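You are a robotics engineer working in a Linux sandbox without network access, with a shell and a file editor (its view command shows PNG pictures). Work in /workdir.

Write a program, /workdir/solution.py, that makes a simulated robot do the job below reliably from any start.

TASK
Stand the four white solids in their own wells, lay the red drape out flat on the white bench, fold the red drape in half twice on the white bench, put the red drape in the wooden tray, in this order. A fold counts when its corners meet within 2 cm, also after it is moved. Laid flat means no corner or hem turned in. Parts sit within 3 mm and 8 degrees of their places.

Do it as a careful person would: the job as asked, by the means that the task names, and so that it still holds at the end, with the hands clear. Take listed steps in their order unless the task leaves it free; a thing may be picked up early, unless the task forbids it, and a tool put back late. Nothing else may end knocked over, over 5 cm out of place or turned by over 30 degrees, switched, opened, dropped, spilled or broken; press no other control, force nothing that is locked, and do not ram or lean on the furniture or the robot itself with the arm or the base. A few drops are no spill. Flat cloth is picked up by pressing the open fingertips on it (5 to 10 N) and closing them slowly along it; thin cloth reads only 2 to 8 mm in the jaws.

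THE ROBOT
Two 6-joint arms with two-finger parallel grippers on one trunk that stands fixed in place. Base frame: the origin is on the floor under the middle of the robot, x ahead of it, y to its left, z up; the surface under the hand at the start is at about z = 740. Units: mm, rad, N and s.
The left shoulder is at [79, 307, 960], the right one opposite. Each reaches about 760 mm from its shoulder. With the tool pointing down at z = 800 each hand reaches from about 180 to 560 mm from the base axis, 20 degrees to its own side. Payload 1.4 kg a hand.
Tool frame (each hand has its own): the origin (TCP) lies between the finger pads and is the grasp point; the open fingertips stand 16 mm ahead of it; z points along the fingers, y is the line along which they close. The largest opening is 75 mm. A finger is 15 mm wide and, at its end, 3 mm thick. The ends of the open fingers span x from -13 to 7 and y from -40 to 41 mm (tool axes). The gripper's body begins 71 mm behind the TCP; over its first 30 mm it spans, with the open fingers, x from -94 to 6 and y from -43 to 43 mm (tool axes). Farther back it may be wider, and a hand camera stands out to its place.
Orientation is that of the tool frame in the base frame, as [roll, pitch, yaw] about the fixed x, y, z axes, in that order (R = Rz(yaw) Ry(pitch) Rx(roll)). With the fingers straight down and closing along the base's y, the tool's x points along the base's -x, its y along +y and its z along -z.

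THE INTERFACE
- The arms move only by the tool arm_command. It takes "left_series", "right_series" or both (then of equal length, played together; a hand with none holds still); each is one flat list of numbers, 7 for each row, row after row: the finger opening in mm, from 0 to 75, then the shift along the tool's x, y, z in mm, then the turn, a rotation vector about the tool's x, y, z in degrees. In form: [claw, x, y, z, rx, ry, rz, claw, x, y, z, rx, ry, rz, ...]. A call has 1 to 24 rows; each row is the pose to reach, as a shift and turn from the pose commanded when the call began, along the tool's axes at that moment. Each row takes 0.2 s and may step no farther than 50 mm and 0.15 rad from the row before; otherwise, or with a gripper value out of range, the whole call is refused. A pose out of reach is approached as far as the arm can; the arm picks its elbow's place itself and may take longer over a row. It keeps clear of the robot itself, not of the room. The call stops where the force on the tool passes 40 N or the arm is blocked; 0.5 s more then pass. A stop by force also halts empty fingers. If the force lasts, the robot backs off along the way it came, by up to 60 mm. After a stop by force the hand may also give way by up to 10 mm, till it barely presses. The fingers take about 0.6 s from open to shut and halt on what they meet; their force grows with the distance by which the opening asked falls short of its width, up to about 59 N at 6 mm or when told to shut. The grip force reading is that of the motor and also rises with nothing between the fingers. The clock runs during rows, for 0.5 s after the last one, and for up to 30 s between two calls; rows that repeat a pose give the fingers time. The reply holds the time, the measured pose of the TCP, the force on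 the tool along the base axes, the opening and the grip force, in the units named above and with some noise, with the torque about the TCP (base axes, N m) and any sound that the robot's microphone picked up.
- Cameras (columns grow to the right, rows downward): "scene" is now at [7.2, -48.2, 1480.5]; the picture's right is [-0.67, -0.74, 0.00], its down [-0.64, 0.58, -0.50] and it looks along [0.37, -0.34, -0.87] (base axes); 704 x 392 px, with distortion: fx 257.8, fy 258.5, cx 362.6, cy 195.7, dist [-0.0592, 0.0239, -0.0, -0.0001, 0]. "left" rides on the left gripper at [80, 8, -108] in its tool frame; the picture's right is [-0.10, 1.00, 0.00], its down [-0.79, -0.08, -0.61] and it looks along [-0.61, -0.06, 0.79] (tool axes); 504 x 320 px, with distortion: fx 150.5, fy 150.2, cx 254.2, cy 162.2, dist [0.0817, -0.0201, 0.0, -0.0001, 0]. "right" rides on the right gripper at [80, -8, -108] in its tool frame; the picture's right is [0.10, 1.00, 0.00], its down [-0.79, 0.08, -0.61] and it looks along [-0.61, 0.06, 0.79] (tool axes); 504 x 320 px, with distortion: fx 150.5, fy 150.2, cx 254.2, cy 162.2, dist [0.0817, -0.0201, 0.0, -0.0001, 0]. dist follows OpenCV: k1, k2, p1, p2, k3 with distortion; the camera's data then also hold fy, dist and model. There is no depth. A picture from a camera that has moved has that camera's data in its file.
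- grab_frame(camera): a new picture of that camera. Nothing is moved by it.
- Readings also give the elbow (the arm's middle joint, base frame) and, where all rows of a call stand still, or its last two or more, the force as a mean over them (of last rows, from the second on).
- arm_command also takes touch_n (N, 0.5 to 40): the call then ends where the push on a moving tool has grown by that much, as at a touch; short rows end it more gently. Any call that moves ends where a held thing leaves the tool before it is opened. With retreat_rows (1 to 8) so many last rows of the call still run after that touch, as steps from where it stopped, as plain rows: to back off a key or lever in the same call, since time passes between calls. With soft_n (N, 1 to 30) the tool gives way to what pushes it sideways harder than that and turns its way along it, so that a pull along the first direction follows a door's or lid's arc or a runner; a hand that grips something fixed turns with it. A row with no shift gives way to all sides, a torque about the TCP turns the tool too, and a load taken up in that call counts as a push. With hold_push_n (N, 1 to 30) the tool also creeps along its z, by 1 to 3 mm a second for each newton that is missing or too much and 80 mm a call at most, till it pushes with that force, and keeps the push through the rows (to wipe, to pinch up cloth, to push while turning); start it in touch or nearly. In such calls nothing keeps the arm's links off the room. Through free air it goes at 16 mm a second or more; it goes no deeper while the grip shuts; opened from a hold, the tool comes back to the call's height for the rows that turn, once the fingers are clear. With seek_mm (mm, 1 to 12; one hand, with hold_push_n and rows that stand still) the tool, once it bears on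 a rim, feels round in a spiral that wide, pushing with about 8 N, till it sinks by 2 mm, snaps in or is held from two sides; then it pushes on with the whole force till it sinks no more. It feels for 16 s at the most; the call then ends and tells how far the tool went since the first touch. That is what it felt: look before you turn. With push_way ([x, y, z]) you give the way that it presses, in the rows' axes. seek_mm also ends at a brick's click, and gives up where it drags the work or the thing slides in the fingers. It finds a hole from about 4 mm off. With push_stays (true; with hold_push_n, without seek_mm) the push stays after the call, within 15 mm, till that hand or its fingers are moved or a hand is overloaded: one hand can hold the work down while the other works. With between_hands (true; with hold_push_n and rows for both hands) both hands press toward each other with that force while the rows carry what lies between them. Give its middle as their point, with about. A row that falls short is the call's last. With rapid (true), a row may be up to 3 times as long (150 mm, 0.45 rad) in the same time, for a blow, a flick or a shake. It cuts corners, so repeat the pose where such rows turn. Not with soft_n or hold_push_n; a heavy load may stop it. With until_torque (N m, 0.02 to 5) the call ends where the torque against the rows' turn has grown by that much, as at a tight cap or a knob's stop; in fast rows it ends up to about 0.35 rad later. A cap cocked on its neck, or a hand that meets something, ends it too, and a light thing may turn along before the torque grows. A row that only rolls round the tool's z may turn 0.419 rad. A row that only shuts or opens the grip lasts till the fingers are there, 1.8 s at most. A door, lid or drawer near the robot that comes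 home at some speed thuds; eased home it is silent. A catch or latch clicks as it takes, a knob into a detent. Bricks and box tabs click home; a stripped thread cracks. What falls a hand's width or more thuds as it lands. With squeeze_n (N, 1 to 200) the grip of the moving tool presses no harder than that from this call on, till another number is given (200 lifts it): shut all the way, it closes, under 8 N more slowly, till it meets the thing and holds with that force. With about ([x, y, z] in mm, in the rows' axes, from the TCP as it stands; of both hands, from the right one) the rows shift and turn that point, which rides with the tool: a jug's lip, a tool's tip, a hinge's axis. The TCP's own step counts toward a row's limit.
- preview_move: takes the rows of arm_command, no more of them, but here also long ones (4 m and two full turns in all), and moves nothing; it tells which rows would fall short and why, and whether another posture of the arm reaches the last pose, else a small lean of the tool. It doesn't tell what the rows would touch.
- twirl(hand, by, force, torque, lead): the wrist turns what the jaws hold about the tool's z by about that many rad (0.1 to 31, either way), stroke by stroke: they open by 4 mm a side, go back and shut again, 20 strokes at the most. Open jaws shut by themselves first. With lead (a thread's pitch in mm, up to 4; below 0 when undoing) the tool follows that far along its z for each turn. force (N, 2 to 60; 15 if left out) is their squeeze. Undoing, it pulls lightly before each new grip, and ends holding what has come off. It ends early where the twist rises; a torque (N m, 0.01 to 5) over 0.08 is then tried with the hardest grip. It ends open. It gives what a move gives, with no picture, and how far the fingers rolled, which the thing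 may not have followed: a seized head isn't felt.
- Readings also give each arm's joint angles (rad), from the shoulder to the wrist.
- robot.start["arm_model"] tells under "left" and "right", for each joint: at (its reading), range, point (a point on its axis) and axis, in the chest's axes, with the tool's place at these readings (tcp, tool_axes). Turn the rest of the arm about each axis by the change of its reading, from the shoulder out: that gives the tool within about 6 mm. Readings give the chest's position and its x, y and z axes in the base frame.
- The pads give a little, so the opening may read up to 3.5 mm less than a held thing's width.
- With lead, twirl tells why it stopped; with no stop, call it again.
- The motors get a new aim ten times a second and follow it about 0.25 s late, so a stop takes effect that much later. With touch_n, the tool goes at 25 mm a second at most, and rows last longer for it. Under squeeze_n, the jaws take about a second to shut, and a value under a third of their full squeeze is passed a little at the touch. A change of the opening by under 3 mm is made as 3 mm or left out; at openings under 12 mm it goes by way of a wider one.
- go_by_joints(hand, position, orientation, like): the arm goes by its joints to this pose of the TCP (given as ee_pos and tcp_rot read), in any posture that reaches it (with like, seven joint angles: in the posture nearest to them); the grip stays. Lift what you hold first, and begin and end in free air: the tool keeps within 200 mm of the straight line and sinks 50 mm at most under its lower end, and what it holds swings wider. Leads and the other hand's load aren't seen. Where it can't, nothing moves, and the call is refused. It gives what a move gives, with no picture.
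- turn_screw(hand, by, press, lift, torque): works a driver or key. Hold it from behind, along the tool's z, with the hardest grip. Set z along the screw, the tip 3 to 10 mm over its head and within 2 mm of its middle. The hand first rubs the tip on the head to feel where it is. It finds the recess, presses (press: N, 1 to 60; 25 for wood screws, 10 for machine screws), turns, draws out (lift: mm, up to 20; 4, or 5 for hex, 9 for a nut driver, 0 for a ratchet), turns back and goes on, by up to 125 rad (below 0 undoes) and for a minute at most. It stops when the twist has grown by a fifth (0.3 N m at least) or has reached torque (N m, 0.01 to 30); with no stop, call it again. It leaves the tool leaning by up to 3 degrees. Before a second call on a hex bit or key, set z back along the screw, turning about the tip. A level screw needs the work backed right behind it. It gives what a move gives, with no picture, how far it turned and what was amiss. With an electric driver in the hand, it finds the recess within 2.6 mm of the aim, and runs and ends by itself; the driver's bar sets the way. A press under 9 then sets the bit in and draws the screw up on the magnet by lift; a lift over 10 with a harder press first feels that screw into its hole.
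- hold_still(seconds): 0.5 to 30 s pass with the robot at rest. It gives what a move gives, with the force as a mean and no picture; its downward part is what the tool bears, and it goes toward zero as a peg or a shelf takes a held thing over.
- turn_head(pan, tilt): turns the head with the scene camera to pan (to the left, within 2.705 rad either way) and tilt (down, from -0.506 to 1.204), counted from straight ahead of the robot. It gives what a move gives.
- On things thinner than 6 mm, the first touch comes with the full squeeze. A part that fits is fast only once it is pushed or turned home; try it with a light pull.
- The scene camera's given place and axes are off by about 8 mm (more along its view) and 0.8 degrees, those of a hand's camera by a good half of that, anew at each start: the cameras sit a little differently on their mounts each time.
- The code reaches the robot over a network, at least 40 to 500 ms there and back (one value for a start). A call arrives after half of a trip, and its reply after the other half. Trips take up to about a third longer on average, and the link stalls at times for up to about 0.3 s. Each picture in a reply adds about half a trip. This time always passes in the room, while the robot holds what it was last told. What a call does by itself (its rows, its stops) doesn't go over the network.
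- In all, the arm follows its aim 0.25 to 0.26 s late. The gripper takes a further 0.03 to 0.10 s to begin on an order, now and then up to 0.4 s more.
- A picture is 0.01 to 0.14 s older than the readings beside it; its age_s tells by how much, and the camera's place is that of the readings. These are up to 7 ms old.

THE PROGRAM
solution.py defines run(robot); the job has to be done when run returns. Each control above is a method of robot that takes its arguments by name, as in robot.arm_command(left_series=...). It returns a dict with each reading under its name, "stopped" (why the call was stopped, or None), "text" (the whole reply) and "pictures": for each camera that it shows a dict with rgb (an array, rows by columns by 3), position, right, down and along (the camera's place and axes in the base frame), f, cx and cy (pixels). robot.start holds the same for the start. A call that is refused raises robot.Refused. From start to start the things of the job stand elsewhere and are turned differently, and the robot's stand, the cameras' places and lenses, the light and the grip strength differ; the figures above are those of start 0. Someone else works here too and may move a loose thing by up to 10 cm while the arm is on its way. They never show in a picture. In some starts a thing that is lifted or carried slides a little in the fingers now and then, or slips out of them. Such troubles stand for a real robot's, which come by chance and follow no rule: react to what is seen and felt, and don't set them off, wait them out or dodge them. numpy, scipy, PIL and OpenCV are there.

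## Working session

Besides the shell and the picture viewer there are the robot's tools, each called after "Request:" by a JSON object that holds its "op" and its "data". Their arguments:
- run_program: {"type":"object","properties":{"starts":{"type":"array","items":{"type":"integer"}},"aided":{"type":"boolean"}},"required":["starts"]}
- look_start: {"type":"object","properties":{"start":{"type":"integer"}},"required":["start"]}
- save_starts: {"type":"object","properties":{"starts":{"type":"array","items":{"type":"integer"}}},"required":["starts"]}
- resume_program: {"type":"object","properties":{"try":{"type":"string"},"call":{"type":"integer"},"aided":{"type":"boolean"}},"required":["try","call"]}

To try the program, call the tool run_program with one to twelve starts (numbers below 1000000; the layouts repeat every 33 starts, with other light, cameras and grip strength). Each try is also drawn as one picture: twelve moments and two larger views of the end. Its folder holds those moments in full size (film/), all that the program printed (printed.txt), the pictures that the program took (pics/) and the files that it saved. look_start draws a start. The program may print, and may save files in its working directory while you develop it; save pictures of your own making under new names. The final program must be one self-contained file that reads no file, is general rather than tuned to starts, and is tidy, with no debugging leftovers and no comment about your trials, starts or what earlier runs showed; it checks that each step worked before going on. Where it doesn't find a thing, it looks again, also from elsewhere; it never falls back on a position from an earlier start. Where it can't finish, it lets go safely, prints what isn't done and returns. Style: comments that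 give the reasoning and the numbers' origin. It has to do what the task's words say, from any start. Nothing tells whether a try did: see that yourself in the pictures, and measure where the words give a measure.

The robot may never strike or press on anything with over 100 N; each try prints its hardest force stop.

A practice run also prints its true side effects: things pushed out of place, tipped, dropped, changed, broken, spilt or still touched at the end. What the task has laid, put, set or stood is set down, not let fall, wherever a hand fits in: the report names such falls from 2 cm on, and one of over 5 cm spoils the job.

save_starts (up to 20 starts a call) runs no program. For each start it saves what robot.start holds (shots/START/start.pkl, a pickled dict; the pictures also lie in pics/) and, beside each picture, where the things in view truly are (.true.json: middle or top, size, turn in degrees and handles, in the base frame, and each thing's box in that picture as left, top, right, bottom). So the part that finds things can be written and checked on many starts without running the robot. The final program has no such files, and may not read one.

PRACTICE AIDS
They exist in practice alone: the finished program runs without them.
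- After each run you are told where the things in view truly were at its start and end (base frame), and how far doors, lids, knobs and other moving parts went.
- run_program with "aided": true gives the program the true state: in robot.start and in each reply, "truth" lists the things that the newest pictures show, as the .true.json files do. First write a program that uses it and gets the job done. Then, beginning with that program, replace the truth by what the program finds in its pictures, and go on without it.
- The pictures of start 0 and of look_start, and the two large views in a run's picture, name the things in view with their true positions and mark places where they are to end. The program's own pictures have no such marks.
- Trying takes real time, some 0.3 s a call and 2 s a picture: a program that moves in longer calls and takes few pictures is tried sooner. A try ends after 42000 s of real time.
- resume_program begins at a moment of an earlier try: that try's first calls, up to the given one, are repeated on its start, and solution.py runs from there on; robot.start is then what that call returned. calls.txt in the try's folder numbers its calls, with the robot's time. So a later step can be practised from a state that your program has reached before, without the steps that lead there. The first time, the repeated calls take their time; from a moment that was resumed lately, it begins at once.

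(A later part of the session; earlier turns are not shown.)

```bash
cd /workdir; cat src/00_head.py src/70_see_drape.py src/65_room.py
```

```text
"""Seat four solids in their wells, then spread, fold and stow a drape."""
import copy
import itertools
import re

import cv2
import numpy as np
from scipy.optimize import least_squares
from scipy.spatial.distance import cdist
from scipy.spatial.transform import Rotation
from scipy.stats import siegelslopes

BENCH_Z = 740.0
UP = np.array([0.0, 0.0, 1.0])


class Failed(Exception):
    """A step could not be done; the text says why."""


class Stopped(Failed):
    """A move ended before its last row."""


class Moved(Failed):
    """A thing is not where it was seen, or was not gripped; nothing is spoilt yet."""


def rx(a):
    c, s = np.cos(a), np.sin(a)
    return np.array([[1, 0, 0], [0, c, -s], [0, s, c]])


def ry(a):
    c, s = np.cos(a), np.sin(a)
    return np.array([[c, 0, s], [0, 1, 0], [-s, 0, c]])


def rz(a):
    c, s = np.cos(a), np.sin(a)
    return np.array([[c, -s, 0], [s, c, 0], [0, 0, 1]])


def turn_matrix(vector):
    return cv2.Rodrigues(np.asarray(vector, float))[0]


def turn_vector(matrix):
    return cv2.Rodrigues(np.asarray(matrix, float))[0].ravel()


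def norm(v):
    return np.linalg.norm(v, axis=-1)


def unit(v):
    v = np.asarray(v, float)
    return v / np.maximum(norm(v), 1e-9)[..., None]


def heading(v):
    return np.arctan2(v[1], v[0])


def level(angle):
    """The level unit vector with that heading."""
    return np.array([np.cos(angle), np.sin(angle), 0.0])


def wrap(angle, period=2 * np.pi):
    return (angle + period / 2) % period - period / 2


def at_height(p, z):
    return np.array([p[0], p[1], z], float)


def first(items):
    return items[0]
# ---------------------------------------------------------- seeing the drape

CLOTH_Z = BENCH_Z + 1.5
OUTLINE_STEP = 2.0
ZOOM = 3  # outlines are traced in a picture enlarged so many times


def cloth_mask(view):
    """The drape in the enlarged picture, cut where its colour is half blended with the ground's."""
    # This mix of the colours is near zero for white, grey, wood and blue alike.
    redness = view.colour @ np.float32([1, -2, 1])
    core = cv2.morphologyEx(np.uint8(view.red & (redness > 0.05)), cv2.MORPH_OPEN, disc(1))
    share = redness / np.maximum(cv2.dilate(cv2.blur(redness, (3, 3)), disc(2)), 0.05)
    share = np.maximum(share * cv2.dilate(core, disc(2)), cv2.erode(core, disc(1)))
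    return np.uint8(cv2.resize(share, None, fx=ZOOM, fy=ZOOM, interpolation=cv2.INTER_LINEAR) > 0.5)


def fit_line(points):
    """A point on the best line, its direction from the first point on, and the scatter about it."""
    middle = points.mean(0)
    _, spread, axes = np.linalg.svd(points - middle, full_matrices=False)
    return middle, axes[0] * np.sign(axes[0] @ (points[-1] - points[0])), spread[1] / len(points) ** 0.5


def crossing(one, other):
    """Where two fitted lines meet."""
    return one[0] + one[1] * np.linalg.lstsq(np.array([one[1], -other[1]]).T, other[0] - one[0], rcond=None)[0][0]


class Tip:
    """A place where an outline juts out, with the two edges that lead away from it."""

    def __init__(self, outline, index):
        self.index = index
        runs = [outline.run(index, way * DRAPE) for way in (1, -1)]
        # The picture's blur rounds off the first few millimetres.
        lines = [fit_line(run[3:22]) for run in runs]
        _, self.hems, scatters = zip(*lines)
        self.angle = np.arccos(np.clip(np.dot(*self.hems), -1, 1))
        self.bluntness = norm(crossing(*lines) - runs[0][0])
        self.p = crossing(*lines) if self.bluntness < 7 else runs[0][0]
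        self.scatter = max(scatters)
        self.lengths = [self.smooth_length(run) for run in runs]
        inside = self.p + np.mgrid[8:41:4, 8:41:4].reshape(2, -1).T @ np.array(self.hems)
        self.roughness = np.log(sample(outline.view.grey, outline.view.project(inside)) + 0.02).std()
        doubts = [(self.angle - np.pi / 2) / 0.2, self.bluntness / 10, self.scatter / 1.0, self.roughness / 0.1,
                  60 / sum(self.lengths)]
        self.cornerness = 1 / (1 + np.square(doubts).sum() ** 2)

    @staticmethod
    def smooth_length(run):
        """How far an edge goes on without a kink."""
        ways = unit(run[10:] - run[3:-7])
        kinks = np.append((ways[7:] * ways[:-7]).sum(1) < np.cos(0.4), True)
        return (kinks.argmax() + 12) * OUTLINE_STEP


class Outline:
    """The drape's outline in a view, as points on the bench, anticlockwise."""

    def __init__(self, view):
        self.view = view
        contours = cv2.findContours(cloth_mask(view), cv2.RETR_EXTERNAL, cv2.CHAIN_APPROX_NONE)[0]
        contour = max(contours, key=cv2.contourArea, default=())
        if len(contour) < 60 * ZOOM:
            raise Failed("the drape is not to be seen")
        points = view.on_plane((contour[:, 0] + 0.5) / ZOOM - 0.5, CLOTH_Z)
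        points = np.clip(np.mean([np.roll(points, k, 0) for k in range(-2, 3)], 0), -1200, 1200)
        area = cv2.contourArea(np.float32(points[:, :2]), oriented=True)
        points, self.area = points[::1 if area > 0 else -1], abs(area)
        way = np.cumsum(norm(points - np.roll(points, 1, 0)))
        stops = np.arange(0, way[-1], OUTLINE_STEP)
        self.points = np.array([np.interp(stops, way, k, period=way[-1]) for k in points.T]).T

    def run(self, index, length):
        """The points from index on for so many mm, clockwise if that is below zero."""
        steps = np.sign(length) * np.arange(abs(length) / OUTLINE_STEP)
        return self.points[(index + steps.astype(int)) % len(self.points)]

    def tips(self):
        ahead, behind = (unit(np.roll(self.points, k, 0) - self.points) for k in (-9, 9))
        turn = np.arctan2(np.cross(ahead, behind)[:, 2], -(ahead * behind).sum(1))
        sharpest = turn >= np.max([np.roll(turn, k) for k in range(-9, 10)], 0)
        seen = sample(cv2.erode(self.view.open, disc(2)), self.view.project(self.points)) > 0
        return [Tip(self, i) for i in np.flatnonzero(sharpest & seen & (turn > 0.45))]

    def end(self, way):
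        """The tip that lies farthest that way."""
        return Tip(self, (self.points @ way).argmax())

    def lack(self, place):
        """How far a place lies outside the outline."""
        return -cv2.pointPolygonTest(np.float32(self.points[:, :2]), tuple(place[:2]), True)

    def agreement(self, view, place):
        """How well another view agrees on the cloth round a place: its overlap over the union."""
        spots = at_height(place, CLOTH_Z) + np.mgrid[-90:91:6, -90:91:6, 0:1].reshape(3, -1).T
        (was_red, was_bare), (is_red, is_bare) = (sample(np.dstack([v.red & v.open, v.bench]), v.project(spots)).T
                                                  for v in (self.view, view))
        overlap = (was_red & is_red).sum() + 1
        return overlap / (overlap + (was_red & is_bare | was_bare & is_red).sum())

    def bare(self, frame):
        """The points that have the bench beside them, not a hand, and the outward normals there, in a frame."""
        out = np.cross(unit(np.roll(self.points, -4, 0) - np.roll(self.points, 4, 0)), UP)
        bare = sample(self.view.bench, self.view.project(self.points + 10 * out)) > 0
        return (self.points[bare] - frame.p) @ frame.R, out[bare] @ frame.R

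    def find_end(self, guess, width):
        """The frame in the middle of a straight end of the drape, x pointing away from the cloth.

        Hands may hide the corners, so it is fitted to the end's edge and to the side edges next to it.
        """
        frame = guess
        for reach in (75, 25, 10):
            (x, y, _), (ahead, aside, _) = (table.T for table in self.bare(frame))
            on_end = (ahead > 0.85) & (abs(x) < reach) & (abs(y) < width / 2 + reach)
            if on_end.sum() < width / 4 / OUTLINE_STEP:
                raise Failed("the end of the drape does not lie where it should")
            slope, shift = siegelslopes(x[on_end], y[on_end])
            near = abs(x - shift - slope * y + 50) < 40
            offsets = [(y + slope * (x - shift - slope * y) - side * width / 2)[near & (side * aside > 0.85)]
                       for side in (1, -1)]
            offsets = [np.median(o[abs(o) < reach]) for o in offsets if (abs(o) < reach).sum() > 5]
            if not offsets:
                raise Failed("the sides of the drape are hidden")
            middle = np.mean(offsets)
            frame = frame.at(frame.place(np.array([shift + slope * middle, middle, 0])), frame.R @ rz(-np.arctan(slope)))
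        return frame


class Quad:
    """Four corners fitted to an outline, anticlockwise from the far left one as seen along yaw."""

    def __init__(self, outline, yaw):
        self.outline = outline
        box = cv2.boxPoints(cv2.minAreaRect(np.float32(outline.points[:, :2])))
        ways = sorted(box - box.mean(0), key=lambda way: (heading(way) - yaw) % (2 * np.pi))
        # Each corner is the point that lies farthest out between the box's two sides there.
        ends = [(outline.points[:, :2] @ (unit(way - ways[i - 1]) + unit(way - ways[i - 3]))).argmax()
                for i, way in enumerate(ways)]
        runs = [outline.run(a, max(30, (b - a) % len(outline.points)) * OUTLINE_STEP)
                for a, b in zip(ends, np.roll(ends, -1))]
        # The sides' ends are left out, so that a corner that is turned in is found where it belongs.
        self.corners = np.array([crossing(*(fit_line(run[len(run) // 9:len(run) * 2 // 5])
                                            for run in (runs[i - 1][::-1], runs[i]))) for i in range(4)])
        sides = np.roll(self.corners, -1, 0) - self.corners
        self.p, self.lengths, self.out = self.corners.mean(0), norm(sides), np.cross(unit(sides), UP)
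        self.middles = self.corners + sides / 2
        self.blunt = np.array([outline.lack(corner) for corner in self.corners])
        self.waves = np.array([abs((run[len(run) // 9:-len(run) // 9] - corner) @ out).max()
                               for run, corner, out in zip(runs, self.corners, self.out)])
        print("   quad", self.p[:2], "len", self.lengths, "blunt", self.blunt, "waves", self.waves, "area %.3f" % (outline.area / DRAPE ** 2))  # dev
# ---------------------------------------------------------------- making room

DRAPE = 395.0  # the side of the square drape
SHEET = Prism("drape", 4, DRAPE, 0.1)
LAY_REACH = 740.0    # from a shoulder to a corner over which the hand can still hold the drape up
NEAREST_X = 214.0    # nearer than this, the robot's beam keeps an upright hand from the hem
ROOM = 30.0          # wanted round the flat drape, which lands within 20 mm of its aim
FINGER_ROOM = 45.0   # wanted beside an edge that is to be pinched


def pinched(margin, ample):
    """A cost that is zero for an ample margin, 1 for none and infinite for less."""
    return np.inf if margin < 0 else max(0.0, 1 - margin / ample) ** 2


def site_cost(cell, site):
    """How bad a place is for the flat drape; its x axis is the way in which the drape is drawn out."""
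    corners = site.place(site.corners[:4])
    reaches = norm((corners - np.repeat([cell.left.shoulder, cell.right.shoulder], 2, 0))[:, :2])
    cost = 2 * pinched(LAY_REACH - reaches.max(), 110) + pinched(corners[:, 0].min() - NEAREST_X, 25)
    if cost == np.inf:
        return cost
    beside_holder = room_round(site, [cell.holder]) - ROOM / 2
    # The tray is easy to shift; the filled holder is left alone if at all possible.
    return (cost + pinched(cell.edge_gap(corners).min() - 8, ROOM) + pinched(cell.wall_gap(corners, 0) - 40, ROOM)
            + pinched(room_round(site, [cell.board]) - 8, ROOM) + 1.5 * site.yaw ** 2
            + min(pinched(beside_holder, 40), 1.5 + abs(beside_holder) / 25)
            + max(0.0, FINGER_ROOM - room_round(site, [cell.tray])) / 300)


def can_slide(cell, thing, goal):
    """Whether the holder or the tray gets straight to a pose without meeting anything, and stands firm there."""
    others, corners, turn = cell.neighbours(thing), goal.place(goal.corners), wrap(goal.yaw - thing.yaw)
    least = min(8.0, room_round(thing, others) - 1)
    return cell.edge_gap(corners).min() > -thing.across / 9 and cell.wall_gap(corners, 0) > 20 and all(
        room_round(thing.at(thing.p + t * (goal.p - thing.p), rz(t * turn) @ thing.R), others) > least
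        for t in (1, 0.75, 0.5, 0.25))


def free_places(cell, thing, within):
    """The poses on the bench to which the holder or the tray can slide, the nearest first."""
    steps = np.arange(-15, 16) * within / 15
    turns = (0.0, wrap(cell.bench.yaw - thing.yaw, np.pi / 2))[:1 + (thing is cell.tray)]
    for x, y, turn in sorted(itertools.product(steps, steps, turns), key=lambda m: np.hypot(*m[:2]) + 150 * abs(m[2])):
        goal = thing.at(thing.p + [x, y, 0], rz(turn) @ thing.R)
        if can_slide(cell, thing, goal):
            yield goal


def nearest_place(cell, thing, within, suits):
    """The nearest free place that suits and to which a hand can bring the thing, or None."""
    if suits(thing):
        return thing
    tried = []
    for goal in free_places(cell, thing, within):
        if all(norm(goal.p - p) > within / 8 for p in tried) and suits(goal):
            if cell.shift_plan(thing, goal)[0] > 0:
                return goal
            tried.append(goal.p)
            if len(tried) == 6:
                break
    return None


def plan_site(cell):
    """Where to lay the drape out, and where the holder and the tray must stand for that."""
    sites = [SHEET.at([x, y, BENCH_Z], rz(np.radians(yaw)))
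             for x, y, yaw in itertools.product(range(390, 521, 10), range(-450, 451, 10), range(-30, 31, 5))]
    tried = []
    for cost, site in sorted(((site_cost(cell, site), site) for site in sites), key=first):
        if cost == np.inf:
            break
        if all(norm(site.p - p) > 15 for p in tried):
            tried.append(site.p)
            goals = {thing: nearest_place(cell, thing, within, lambda goal: room_round(goal, [site]) > least(goal))
                     for thing, within, least in ((cell.holder, 180, lambda goal: ROOM / (1 + (goal is cell.holder))),
                                                  (cell.tray, 260, lambda goal: FINGER_ROOM))}
            if all(goals.values()):
                print("site", site.p[:2], round(np.degrees(site.yaw)), "%.2f" % cost, len(tried), [(goal.p - thing.p)[:2] for thing, goal in goals.items()])  # dev
                return site, goals
    raise Failed("there is no room to lay the drape out")


def clear_site(cell, site):
    """The site if it is still free, else a new one, with the holder and the tray shifted off it."""
    if site and room_round(site, [cell.holder, cell.tray]) > 5:
        return site
    site, goals = plan_site(cell)
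    for thing, goal in goals.items():
        cell.shift(thing, goal)
    return site
```

```bash
cd /workdir; cat src/85_fold.py src/88_stow.py src/90_job.py src/x_dev.py src/x_job.py src/x_drape.py; cat /tmp/exp.py; nproc; free -g
```

```text
# --------------------------------------------------------- folding the drape

HALF = DRAPE / 2
STRIP = Prism("drape", 4, HALF, 0.1, length=DRAPE)
TURNED_STRIP = Prism("drape", 4, DRAPE, 0.1, length=HALF)
PACKET = Prism("drape", 4, HALF, 0.1)  # its x axis points away from the last fold
DABS = 125.0  # from the middle of the once folded drape to the fingertips that slide it
MARGIN = 23
LAY = [([(135, 186), (55, 152), (-42, 42), (-62, 20), (-105, 20)], 45)]
GATHER = (36.0, 13.0), (20.0, 5.0)


def crowding(cell, sheet, tray):
    """A cost for the room that a sheet lacks."""
    corners = sheet.place(sheet.corners)
    lacks = [ROOM - room_round(sheet, [cell.holder]), ROOM / 2 - room_round(sheet, [cell.board]),
             ROOM - room_round(sheet, [tray]), ROOM - cell.edge_gap(corners).min(), 205 - corners[:, 0].min()]
    return np.square(np.maximum(lacks, 0) / 8).sum()


def tilted(toward, degrees):
    """The turn that takes the top of an upright hand that way."""
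    return turn_matrix(np.radians(degrees) * np.cross(UP, toward))


def side_middles(sheet):
    return sheet.p + np.outer((1, -1), sheet.depths[0] * sheet.R[:, 1])


class Folding:
    """The third step: two folds.

    Each time, both hands lift the middle line. The halves fall together by their weight, and
    are drawn onto the bench as one. The corners are never pinched, so they stay flat.
    """

    def __init__(self, hands, site):
        self.cell, self.hands, self.site = hands.cell, hands, site

    def quad(self, yaw):
        return Quad(Outline(self.cell.glance()), yaw)

    def halve(self, yaw, goal, hang):
        """Lift the middle line, which lies across yaw, and lay the halves down with their free edge along goal's x."""
        cell, hands = self.cell, self.hands
        span = norm(fingertips(cell.left.goal) - fingertips(cell.right.goal))
        hands.raise_both(120, rest=0)
        hands.carry(hands.abreast(goal, span, (150, hang + 28)), rz(goal.yaw - yaw), step=20)
        span = hands.stretch(span + 30)
        cell.stay(cell.arms, 3)
        trace(cell, "hang", goal); keep(cell, site=(self.site.p, self.site.R), yaw=goal.yaw, goal=(goal.p, goal.R), span=span, hands=[(hands.bearing[a], hands.tilt[a]) for a in cell.arms])  # dev
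        return self.lay(goal, span, hang)

    def lay(self, goal, span, hang):
        cell, hands = self.cell, self.hands
        # The descent begins shallow, so that a corner that hangs ahead is brushed back, not run over.
        for stations, tilt in LAY:
            hands.carry(hands.abreast(goal, span, *stations), tilted(-goal.R[:, 0], tilt), step=16)
            if len(LAY) > 1: trace(cell, "lay", goal, cell.right)  # dev
        hands.release(-goal.R[:, 0], 24, np.outer((-20, -45), goal.R[:, 0]) + 12 * UP)
        quad = self.quad(goal.yaw)
        show(quad.outline.view, [], "folded"); trace(cell, "folded", goal, False); keep(cell, site=(self.site.p, self.site.R), yaw=goal.yaw)  # dev
        return quad

    def first(self):
        cell, quad = self.cell, self.quad(self.site.yaw)
        strips = [STRIP.at([x, self.site.p[1] + y, BENCH_Z], self.site.R)
                  for x, y in itertools.product(range(410, 451, 10), range(-100, 101, 10))]
        goal = min(strips, key=lambda strip: (
            crowding(cell, strip, cell.tray) + (strip.p[1] / 200) ** 2 + (strip.p[0] - 420) ** 2 / 900))
        self.halve(self.gather(quad, Pleat.margin), goal, HALF - 22)

    def turned_places(self, quad):
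        """Where both hands get at the middle of the once folded drape side by side, the best first."""
        def cost(sheet):
            halfway = sheet.at((sheet.p + quad.p) / 2, rz((sheet.yaw + heading(quad.out[0])) / 2))
            return (sum(crowding(self.cell, place, self.cell.tray) for place in (sheet, halfway))
                    + np.square([norm(sheet.p - quad.p) / 80, (sheet.yaw - 0.5) / 0.25, max(0, sheet.p[1] - 40) / 70]).sum())

        places = [TURNED_STRIP.at([x, quad.p[1] + y, BENCH_Z], rz(np.radians(yaw))) for x, y, yaw in itertools.product(
            range(380, 461, 20), range(-120, 121, 20), range(0, 46, 5))]
        for sheet in sorted(places, key=cost)[:200]:
            # It comes to lie a little off its aim.
            if all(self.hands.pair(*zip(middle_pleats(*side_middles(sheet.at(sheet.p + shift, rz(sheet.yaw + 0.1))))))
                   for shift in ([12, -12, 0], [12, 12, 0])):
                yield sheet

    def turn(self, quad, goal):
        """Press on both ends of the once folded drape and slide it round to goal."""
        cell, hands, yaw = self.cell, self.hands, heading(quad.middles[0] - quad.middles[2])
        grips = hands.pair(*([Dab(quad.p + side * DABS * level(yaw), level(way)) for way in np.arange(4) * np.pi / 4]
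                             for side in (1, -1)))
        if not grips:
            raise Failed("the hands cannot both reach the folded drape")
        hands.approach(grips, quad.outline)
        hands.press(grips, 3)
        # The hands part a little, lest they push up a ridge.
        hands.carry({arm: [at_height(quad.p + t * (goal.p - quad.p), BENCH_Z + 2)
                           + side * (DABS + 4 * t) * level(yaw + t * (goal.yaw - yaw)) for t in np.linspace(0, 1, 9)[1:]]
                     for arm, side in zip(cell.arms, (1, -1))}, rz(goal.yaw - yaw), step=12, push=-2 * UP)
        hands.raise_both(LIFT)

    def second(self):
        quad = self.quad(self.site.yaw)
        goal = next(self.turned_places(quad), None)
        if not goal:
            raise Failed("there is no room for the second fold")
        print("   turned", goal.p[:2], round(np.degrees(goal.yaw)))  # dev
        self.turn(quad, goal)
        keep(self.cell, site=(self.site.p, self.site.R), yaw=goal.yaw)  # dev
        return self.finish(goal.yaw)

    def gather(self, quad, margin):
        """Pleat the middle line of a quad; gives the yaw across it."""
        cell, hands = self.cell, self.hands
        grips = hands.pair(*zip(middle_pleats(*quad.middles[::2], (Pleat.margin, margin))))
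        if not grips:
            raise Failed("the middle of the drape is out of reach")
        way = grips[0].pinch.way
        trace(cell, "before", STRIP.at(at_height(quad.p, BENCH_Z), rz(heading(way))), False)  # dev
        hands.approach(grips, quad.outline)
        hands.press_exactly(grips, GATHER[0][1])
        for opening, force in GATHER:
            cell.stay(cell.arms, 3, push=-force * UP, claw=opening, rest=1)
        cell.play({arm: arm.line(arm.goal[0] + 1.5 * UP, rows=2) for arm in cell.arms})
        cell.stay(cell.arms, 2, claw=0.0)
        trace(cell, "shut", look=cell.right)  # dev
        hands.held = {grip.arm: grip for grip in grips}
        cell.play({grip.arm: grip.arm.line(*grip.pose(15), 7) for grip in grips})
        return heading(way)

    def finish(self, yaw):
        cell, quad = self.cell, self.quad(yaw)
        packets = [PACKET.at([x, y, BENCH_Z], rz(np.radians(turn)))
                   for x, y, turn in itertools.product(range(380, 421, 10), range(-240, 101, 20), range(0, 26, 5))]
        # Off to the right, the hands hold the drape more upright if it faces the robot.
        goal = min(packets, key=lambda packet: (
            sum(crowding(cell, packet.at(packet.place(x * level(0))), cell.tray) for x in (-30, 70))
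            + np.square([packet.p[1] / 100, (packet.p[0] - 380) / 25, (packet.yaw + packet.p[1] / 800) / 0.15]).sum()))
        print("   packet", goal.p[:2], round(np.degrees(goal.yaw)))  # dev
        self.halve(self.gather(quad, MARGIN), goal, HALF - 22)
        return goal.yaw
# --------------------------------------------------------- stowing the drape

BERTH = TRAY.across / 2 + 60 + HALF / 2  # from the tray's middle to the packet's; the slanted fingers need the 60 mm
TRAY_FLOOR = 5.0
OVER_RIM = 48.0  # the tray's rim is 28 mm high
DRAWN_TO = -66.0  # where the fingertips end on the tray's axis, when the packet is in its middle
SCOOPED = 30.0  # how far the lower fingers slide, from 17 mm before the packet's outline
IRONING = 3.5  # N; with half of it, the packet slides along


def lip_grips(hands, ends, kind=Scoop, tray=None):
    """Grips on the two pleats by which the last fold was made, given the fold's ends; they still stand up as lips."""
    return hands.pair(*zip(middle_pleats(*ends, (Pleat.margin, MARGIN), kind)), tray=tray)


class Stowing:
    """The last step: both hands draw the packet by its last fold over the tray's rim.

    Hung up, it would fall apart, and drawn by one hand, its top layer creeps. The hands only work
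    side by side toward the robot, so the packet is slid away and the tray is shifted in front of it.
    """

    def __init__(self, hands, yaw):
        self.cell, self.hands, self.yaw = hands.cell, hands, yaw

    def quad(self, yaw):
        quad = Quad(Outline(self.cell.glance()), yaw)
        self.yaw = heading(quad.middles[3] - quad.middles[1])
        return quad

    def faced(self, tray, yaw):
        """The tray's frame on the bench, with the axis that is nearest to yaw as its x."""
        return tray.at(at_height(tray.p, BENCH_Z), rz(yaw + wrap(tray.yaw - yaw, np.pi / 2)))

    def is_workable(self, frame, tray):
        """Whether both hands get at the packet before a tray that stands so, and at the tray's near side."""
        stations = (BERTH - HALF / 2 + 12, 20, Scoop), (BERTH - HALF / 2 - 4, -20, Scoop), (DRAWN_TO + 10, 0, MiddlePleat)
        return all(lip_grips(self.hands, frame.place(np.array([[x, y + HALF / 2, 0], [x, y - HALF / 2, 0]])), kind, tray)
                   for x, y, kind in stations)

    def plan(self, start):
        """Where the tray and the holder are to stand, and where the packet is to lie."""
        cell, plans = self.cell, []
        for x, y, yaw in itertools.product(range(315, 391, 15), range(-400, 101, 25), np.radians(range(-20, 31, 5))):
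            turn = wrap(yaw - cell.tray.yaw, np.pi / 2)
            tray = cell.tray.at([x, y, cell.tray.p[2]], rz(turn) @ cell.tray.R)
            packet = PACKET.at(at_height(tray.p + BERTH * level(yaw), BENCH_Z), rz(yaw))
            reach = norm((near_hem(packet) - [arm.shoulder for arm in cell.arms])[:, :2]).max()
            cost = ((norm(tray.p - cell.tray.p) + norm(packet.p - start.p)) / 150 + abs(turn) / 0.5
                    + crowding(cell, packet, tray) + 3 * pinched(x - 310, 25) + 3 * pinched(LAY_REACH - reach, 70))
            plans += [(cost, tray, packet)] * bool(cost < np.inf)
        for _, tray, packet in sorted(plans, key=first):
            way = [packet.at(packet.p + t * (start.p - packet.p), rz(packet.yaw + t * (start.yaw - packet.yaw)))
                   for t in (0.0, 0.25, 0.5, 0.75)]
            cell.heap = cell.heap.at(at_height(packet.p, cell.heap.p[2]), packet.R)  # by the time the tray moves
            if (all(room_round(thing, way) > 10 for thing in (cell.tray, cell.board))
                    and cell.edge_gap(packet.place(packet.corners)).min() > 10 and can_slide(cell, cell.tray, tray)
                    and self.is_workable(self.faced(tray, packet.yaw), tray) and cell.shift_plan(cell.tray, tray)[0] > 0):
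                holder = nearest_place(cell, cell.holder, 120,
                                       lambda goal: room_round(goal, way) > ROOM / (1 + 2 * (goal is cell.holder)))
                if holder:
                    print("   berth", tray.p[:2], packet.p[:2], round(np.degrees(packet.yaw)), (holder.p - cell.holder.p)[:2])  # dev
                    return tray, holder, packet
        raise Failed("there is no room to draw the drape into the tray")

    def line_up(self, quad):
        cell, (tray, holder, packet) = self.cell, self.plan(PACKET.at(quad.p, rz(self.yaw)))
        cell.shift(cell.holder, holder)
        if norm(packet.p - quad.p) > 15 or abs(packet.yaw - self.yaw) > 0.1:
            self.hands.slide(quad.outline, quad.p, packet.p, packet.yaw - self.yaw)
            quad = self.quad(packet.yaw)
        if norm(packet.p - quad.p) < 30 and abs(packet.yaw - self.yaw) < 0.2:
            cell.shift(cell.tray, tray.at(tray.p + (quad.p - packet.p) * [1, 1, 0]))

    def pull(self, quad, frame):
        cell, hands = self.cell, self.hands
        grips = lip_grips(hands, quad.corners[1:3])
        if not grips:
            raise Failed("the folded drape is out of reach")
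        hands.approach(grips, quad.outline)
        trace(cell, "over", frame, cell.right)  # dev
        hands.scoop(grips, SCOOPED)
        trace(cell, "clasped", frame, cell.right)  # dev
        span, axis = norm(grips[0].pinch.p - grips[1].pinch.p), frame.R[:, 0]
        hands.carry({grip.arm: [grip.pinch.p + 5 * axis + 20 * UP, grip.pinch.p - 8 * axis + 38 * UP] for grip in grips}, step=10, rest=0)
        trace(cell, "lifted", frame, cell.right)  # dev
        hands.carry(hands.abreast(frame, span, (140, OVER_RIM), (DRAWN_TO + 40, OVER_RIM - 6), (DRAWN_TO, TRAY_FLOOR + 20)),
                    rz(frame.yaw - self.yaw), step=14)
        trace(cell, "drawn", frame, cell.right)  # dev
        self.yaw = frame.yaw
        hands.release(-axis, 26, [-14 * axis + 18 * UP])

    def iron(self, quad):
        """Pin the last fold with one fingertip of each hand, and stroke the top layer's slack out with the other."""
        cell, hands, out = self.cell, self.hands, quad.out[1]
        ends = hands.pair(*([PartedPin(corner + 20 * unit(quad.middles[1] - corner) - 12 * out, out)] for corner in quad.corners[1:3]))
        if ends:
            grips = [Grip(end.arm, Pin(end.pinch.inner, out), end.yaw, end.lean) for end in ends]
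            hands.approach(grips, quad.outline)
            hands.press(grips, IRONING)
            cell.play({end.arm: end.arm.line(end.pose()[0], rows=10) for end in ends}, push=-IRONING * UP, claw=PartedPin.span)
            trace(cell, "ironed", look=cell.right)  # dev
            cell.play({arm: arm.line(arm.goal[0] + LIFT * UP, step=15) for arm in cell.arms}, rest=0)

    def run(self):
        cell = self.cell
        for _ in range(8):
            quad = self.quad(self.yaw)
            frame = self.faced(cell.tray, self.yaw)
            beyond = abs((quad.outline.points - frame.p) @ frame.R)[:, :2].max()
            ahead, aside, _ = (quad.p - frame.p) @ frame.R
            show(quad.outline.view, [cell.tray], "stow"); trace(cell, "stow", frame, False); print("   beyond %.0f ahead %.0f aside %.0f turn %.2f" % (beyond, ahead - BERTH, aside, self.yaw - frame.yaw)); keep(cell, site=(SHEET.p, SHEET.R), yaw=self.yaw)  # dev
            if beyond < 138:
                return self.iron(quad)
            if -15 < ahead - BERTH < 25 and abs(aside) < 25 and abs(self.yaw - frame.yaw) < 0.2:
                self.pull(quad, frame)
            else:
                self.line_up(quad)
        raise Failed("the drape would not lie within the tray")
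# -------------------------------------------------------------------- the job

STEPS = ["stand the solids in their wells", "lay the drape out flat", "fold the drape twice",
         "put the drape in the tray"]
ATTEMPTS = 3


class Job:
    """The steps in their order, each begun again when it goes wrong."""

    def __init__(self, robot):
        self.cell = Cell(robot)
        self.hands = Hands(self.cell)
        self.seating, self.spreading = Seating(self.cell), Spreading(self.hands)
        self.done = 0  # how many of the steps

    def persist(self, step):
        """Run a step, and again as long as it fails before it has disturbed the drape."""
        for _ in range(3):
            try:
                return step()
            except Moved as trouble:
                print(f"Looking again: {trouble}.")
                self.hands.give_up(self.spreading.site)
        raise Failed("the drape could not be gripped")

    def drape(self):
        for _ in range(ATTEMPTS):
            self.done = 1
            self.spreading.run()
            try:
                self.done, folding = 2, Folding(self.hands, self.spreading.site)
                sides("flat")  # dev
                self.persist(folding.first)
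                sides("fold1")  # dev
                stowing = Stowing(self.hands, self.persist(folding.second))
                self.done = 3
                sides("fold2")  # dev
                self.persist(stowing.run)
                self.done = 4
                self.cell.glance(); sides("end")  # dev
                return
            except Failed as trouble:
                print(f"Laying the drape out again: {trouble}.")
                self.hands.give_up(self.spreading.site)
        raise Failed("the drape did not come out right in any attempt")

    def work(self):
        self.cell.survey()
        self.seating.run()
        print("SEATED call", SPY[0].calls, "real %.0f" % (time.time() - T0)); keep(self.cell)  # dev
        self.drape()

    def free_hands(self):
        """After a step has been given up: let go of what is still held, and stand clear."""
        if any(arm.claw == 0 for arm in self.cell.arms):
            self.hands.give_up(self.spreading.site)
        self.cell.park(self.cell.arms)

    def put_back(self, thing):
        """Slide the tray or the holder back to where it stood."""
        cell, home = self.cell, self.cell.homes.get(thing and thing.name)
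        if home:
            cell.glance()
            if norm(thing.p - home.p) > 30 or abs(wrap(thing.yaw - home.yaw)) > 0.3:
                cell.shift(thing, home)
                if thing is cell.holder and self.done:
                    self.seating.finish()

    def run(self):
        cell = self.cell
        for part in (self.work, self.free_hands, lambda: self.put_back(cell.tray),
                     lambda: self.put_back(cell.holder), self.free_hands):
            try:
                part()
            except (Failed, cell.robot.Refused) as trouble:
                print(f"Giving this up: {trouble}.")
                print(traceback.format_exc())  # dev
        print("Not done: " + "; ".join(STEPS[self.done:]) + "." if self.done < len(STEPS) else "All steps are done.")


def run(robot):
    Job(robot).run()
import os, pickle, time, traceback
np.set_printoptions(precision=1, suppress=True, linewidth=170)
T0, LIMIT = time.time(), 3300
_log = open("log.txt", "w")
_texts = open("texts.txt", "w")
def print(*a):
    _log.write(" ".join(map(str, a)).replace(".0,", ",").replace(".0]", "]") + "\n"); _log.flush()
TRUTH, SPY = {}, []
START = int(os.getcwd().split("start")[-1].split("_")[0]) if "start" in os.getcwd() else -1
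def show(view, things, tag, points=(), scale=2):
    im = cv2.resize(np.clip(view.colour[..., ::-1] * 215, 0, 255).astype(np.uint8), None, fx=scale, fy=scale, interpolation=cv2.INTER_CUBIC)
    sets = [t.place(t.edges(view.p)[0]) for t in things if t] + [np.reshape(p, (-1, 3)) for p in points]
    for P, col in zip(sets, itertools.cycle([(0, 255, 0), (255, 0, 0), (0, 255, 255), (255, 0, 255), (255, 255, 0)])):
        for u in view.project(P):
            if abs(u).max() < 5000: cv2.circle(im, tuple(int(round(16 * ((x + .5) * scale - .5))) for x in u), 16 if len(P) > 8 else 40, col, -1, cv2.LINE_AA, 4)
    name = "dbg_%03d_%s" % (SPY[0].calls, tag); cv2.imwrite(name + ".jpg", im)
    v = copy.copy(view); v.evidence = {}; v.colour = v.colour.astype(np.float16); v.grey = None
    pickle.dump(dict(view={k: x for k, x in v.__dict__.items() if k != "camera"}, things=[(t.name, t.p, t.R) for t in things if t], points=points, truth=dict(TRUTH)), open(name + ".pkl", "wb"))
def miss(solid):
    t = next((t for n, t in TRUTH.items() if n.endswith(solid.name) and "centre" in t), None)
    return t and "vs truth %s tilt %.0f/%d" % (solid.p - t["centre"], np.degrees(np.arccos(min(1, solid.R[2, 2]))), t["tilt"])
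class Spy:
    """Counts calls and keeps the truth."""
    def __init__(self, robot):
        self._r = robot; self.start = robot.start; self.Refused = robot.Refused; self.calls = 0; self.truth = TRUTH; SPY.append(self); self._see(robot.start)
    def _see(self, r):
        self.truth.update({t["name"]: t for t in r.get("truth") or []})
    def __getattr__(self, name):
        f = getattr(self._r, name)
        def call(**kw):
            if time.time() - T0 > LIMIT: raise TimeoutError("dev limit")
            self.calls += 1; r = f(**kw); self._see(r)
            _texts.write("%d %s %r\n" % (self.calls, name, {k: v for k, v in r.items() if k in ("text", "stopped")})); _texts.flush()
            return r
        return call
def run(robot):
    try: main(Spy(robot))
    except Exception: print(traceback.format_exc())
    print("real %.0f" % (time.time() - T0))
def drape(tag=""):
    d = TRUTH.get("red drape")
    if d: print("DRAPE", tag, d["own_corners"], "open", d["lies_open"], "top", d["top_z"], "call", SPY[0].calls, "real %.0f" % (time.time() - T0))
def keep(cell, **more):
    g = cell.first_glance, cell.robot, cell.reply; cell.first_glance = cell.robot = cell.reply = None
    def plain(o):
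        if isinstance(o, (Arm, Camera, Prism)): return {k: v for k, v in o.__dict__.items() if k != "arm"}
    pickle.dump(dict(arms=[plain(a) for a in cell.arms], cams=[plain(c) for c in cell.cameras.values()], things={k: plain(getattr(cell, k)) for k in ("holder", "tray", "board", "bench")},
                     solids={k: (s.p, s.R) for k, s in cell.solids.items()}, seated=cell.seated, homes={k: (s.p, s.R) for k, s in cell.homes.items()}, more=more), open("keep_%03d.pkl" % SPY[0].calls, "wb"))
    cell.first_glance, cell.robot, cell.reply = g
def restore(robot, run, call):
    d = pickle.load(open("/workdir/runs/%s/keep_%03d.pkl" % (run, call), "rb")); robot.calls = call
    robot.start = dict(pickle.load(open("/workdir/shots/0/start.pkl", "rb")), **{k: v for k, v in robot.start.items() if k != "pictures"})
    c = Cell(robot)
    for o, s in zip(c.arms + list(c.cameras.values()), d["arms"] + d["cams"]): o.__dict__.update(s)
    for k, s in d["things"].items(): o = copy.copy(HOLDER); o.__dict__.update(s); setattr(c, k, o)
    shapes = {s.name: s for s in SOLIDS + [HOLDER, TRAY]}
    c.solids = {k: shapes[k].at(*v) for k, v in d["solids"].items()}; c.homes = {k: shapes[k].at(*v) for k, v in d["homes"].items()}; c.seated = d["seated"]
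    return c, d["more"]
def own(): return np.array(TRUTH["red drape"]["own_corners"], float) * [1, 1, 0] + BENCH_Z * UP
def variant():
    v = open("/tmp/variants").read().split("\n"); open("/tmp/variants", "w").write("\n".join(v[1:])); print("VARIANT", v[0]); return eval("dict(%s)" % v[0])
def tips(cell): print("     tips", *[fingertips(a.pose) for a in cell.arms if a.claw == 0], [a.width for a in cell.arms if a.claw == 0])
def is_corner(p): return "red drape" in TRUTH and "".join(str(i) for i, d in enumerate(norm(own() - p)) if d < 25)
def gaps(n, R):
    """Where the corners lie from the lowest one, in axes R (x toward the free hems)."""
    if "red drape" not in TRUTH: return
    o = np.array(TRUTH["red drape"]["own_corners"], float) @ R
    if n == 1:
        o = o[np.argsort(-o[:, 1])]; pairs = [p[np.argsort(p[:, 2])] for p in (o[:2], o[2:])]
        print("GAPS1", *[(p[1] - p[0]).round() for p in pairs], "worst %.0f" % max(norm(p[1] - p[0]) for p in pairs))
    else:
        o = o[np.argsort(o[:, 2])]; print("GAPS%d" % n, *(o[1:] - o[0]).round(), "worst %.0f xy %.0f" % (cdist(o, o).max(), cdist(o[:, :2], o[:, :2]).max()))
def inframe(cell, f):
    if "red drape" in TRUTH: print("   FRAME corners", *((np.array(TRUTH["red drape"]["own_corners"]) - f.p) @ f.R).round(), "tips", *[((fingertips(a.pose) - f.p) @ f.R).round() for a in cell.arms if a.claw == 0])
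def layers(spine):
    if "red drape" in TRUTH:
        o = np.array(TRUTH["red drape"]["own_corners"], float) @ rz(heading(-spine))
        print("GAPS3", *(o - o.mean(0)).round(), "worst %.0f" % cdist(o, o).max())
FRAME = []
def trace(cell, tag, frame=None, look=None):
    """Corners in their own order, in a frame."""
    if frame is not None: FRAME[:] = [frame]
    if "red drape" not in TRUTH: return
    f = FRAME[0]
    if look is not False: show(cell.look(*([look] if look else [])), [], tag)
    o = (np.array(TRUTH["red drape"]["own_corners"], float) - f.p) @ f.R
    s = lambda v: ",".join("%d" % round(x) for x in v)
    print("T", tag, "x", s(o[:, 0]), "y", s(o[:, 1]), "z", s(o[:, 2]), "top %d" % (TRUTH["red drape"]["top_z"] - 740), *["tip %s w%.1f" % (s((fingertips(a.pose) - f.p) @ f.R), a.width) for a in cell.arms if a.pose[0][2] < 800 or a.claw == 0],
          "WORST %d" % cdist(o, o).max() if cdist(o, o).max() < 100 else "")
def sides(tag):
    if "red drape" not in TRUTH: return
    d = TRUTH["red drape"]; o = np.array(d["own_corners"], float); s = norm(o - np.roll(o, -1, 0))
    v = s.round() if tag == "flat" else np.sort(s)[:2].round() if tag == "fold1" else round(cdist(o, o).max())
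    print("RESULT", tag, v, "z", o[:, 2] - 740, "top", d["top_z"] - 740, "open", d["lies_open"], "call", SPY[0].calls, "real %.0f" % (time.time() - T0))
def unseated(cell):
    """Practice without the first step: the solids on the board are obstacles."""
    if not cell.seated:
        for s in SOLIDS:
            t = next((t for n, t in TRUTH.items() if n.endswith(s.name) and "centre" in t), None)
            if t: cell.solids[s.name] = s.at(np.array(t["centre"], float))


def main(robot):
    v = variant(); exec(v.get("x", ""), globals())
    c, more = restore(robot, v["run"], v["call"]); unseated(c)
    job = Job.__new__(Job); job.cell = c; job.hands = Hands(c); job.spreading = Spreading(job.hands); job.spreading.site = SHEET.at(*more["site"])
    job.spreading.by_hem = more.get("by_hem", 0)
    if "site" in v: job.spreading.site.p[:2] = v["site"]
    f = Folding(job.hands, job.spreading.site); spine = more.get("yaw", 0)
    if "e" in v["do"]: h = job.hands; L, R = c.arms; globals().update(locals()); exec(open("/tmp/exp.py").read(), globals())
    if "s" in v["do"]: job.spreading.run()
    if "1" in v["do"]: job.persist(f.first)
    if "2" in v["do"]: spine = job.persist(f.second)
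    if "f" in v["do"]: spine = f.finish(more["yaw"])
    if "l" in v["do"]:
        for a, (b, t) in zip(c.arms, more["hands"]): job.hands.bearing[a], job.hands.tilt[a], job.hands.held[a] = b, t, None
        f.lay(STRIP.at(*more["goal"]), more["span"], HALF - 22)
    if "t" in v["do"]: job.persist(Stowing(job.hands, spine).run)
    if "b" in v["do"]: job.put_back(c.tray); trace(c, "back", c.tray, False)


def main(robot):
    globals().update(ATTEMPTS=1, ROUNDS=7)
    exec(dict(l.split(" ", 1) for l in open("/tmp/bystart").read().strip().split("\n")).get(str(START), ""), globals())
    job = Job(robot); job.seating.run = job.seating.finish = lambda: unseated(job.cell); job.put_back = lambda thing: None
    try: job.run()
    finally: print("DONE", job.done, "calls", robot.calls)
sp = job.spreading; site = sp.site
if "held" in more:
    for a, (pinch, yaw, lean, b, t, l) in zip(c.arms, more["held"]): h.held[a], h.bearing[a], h.tilt[a], h.landed[a] = Grip(a, Pleat(*pinch), yaw, lean), b, t, l
    h.set_down(near_hem(site), more["span"], v.get("station", (PLEATED_HANG - 47, PLEATED_HANG - 20)))
else:
    quad = Quad(Outline(c.glance()), site.yaw); grips, turn, by_hem = sp.choose(quad); sp.take(grips, quad.outline); sp.lay(turn, by_hem)
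quad = Quad(Outline(c.glance()), site.yaw); show(quad.outline.view, [], "spread"); sides("flat"); keep(c, site=(site.p, site.R))
2
               total        used        free      shared  buff/cache   available
Mem:               3           0           3           0           0           3
Swap:              0           0           0
```

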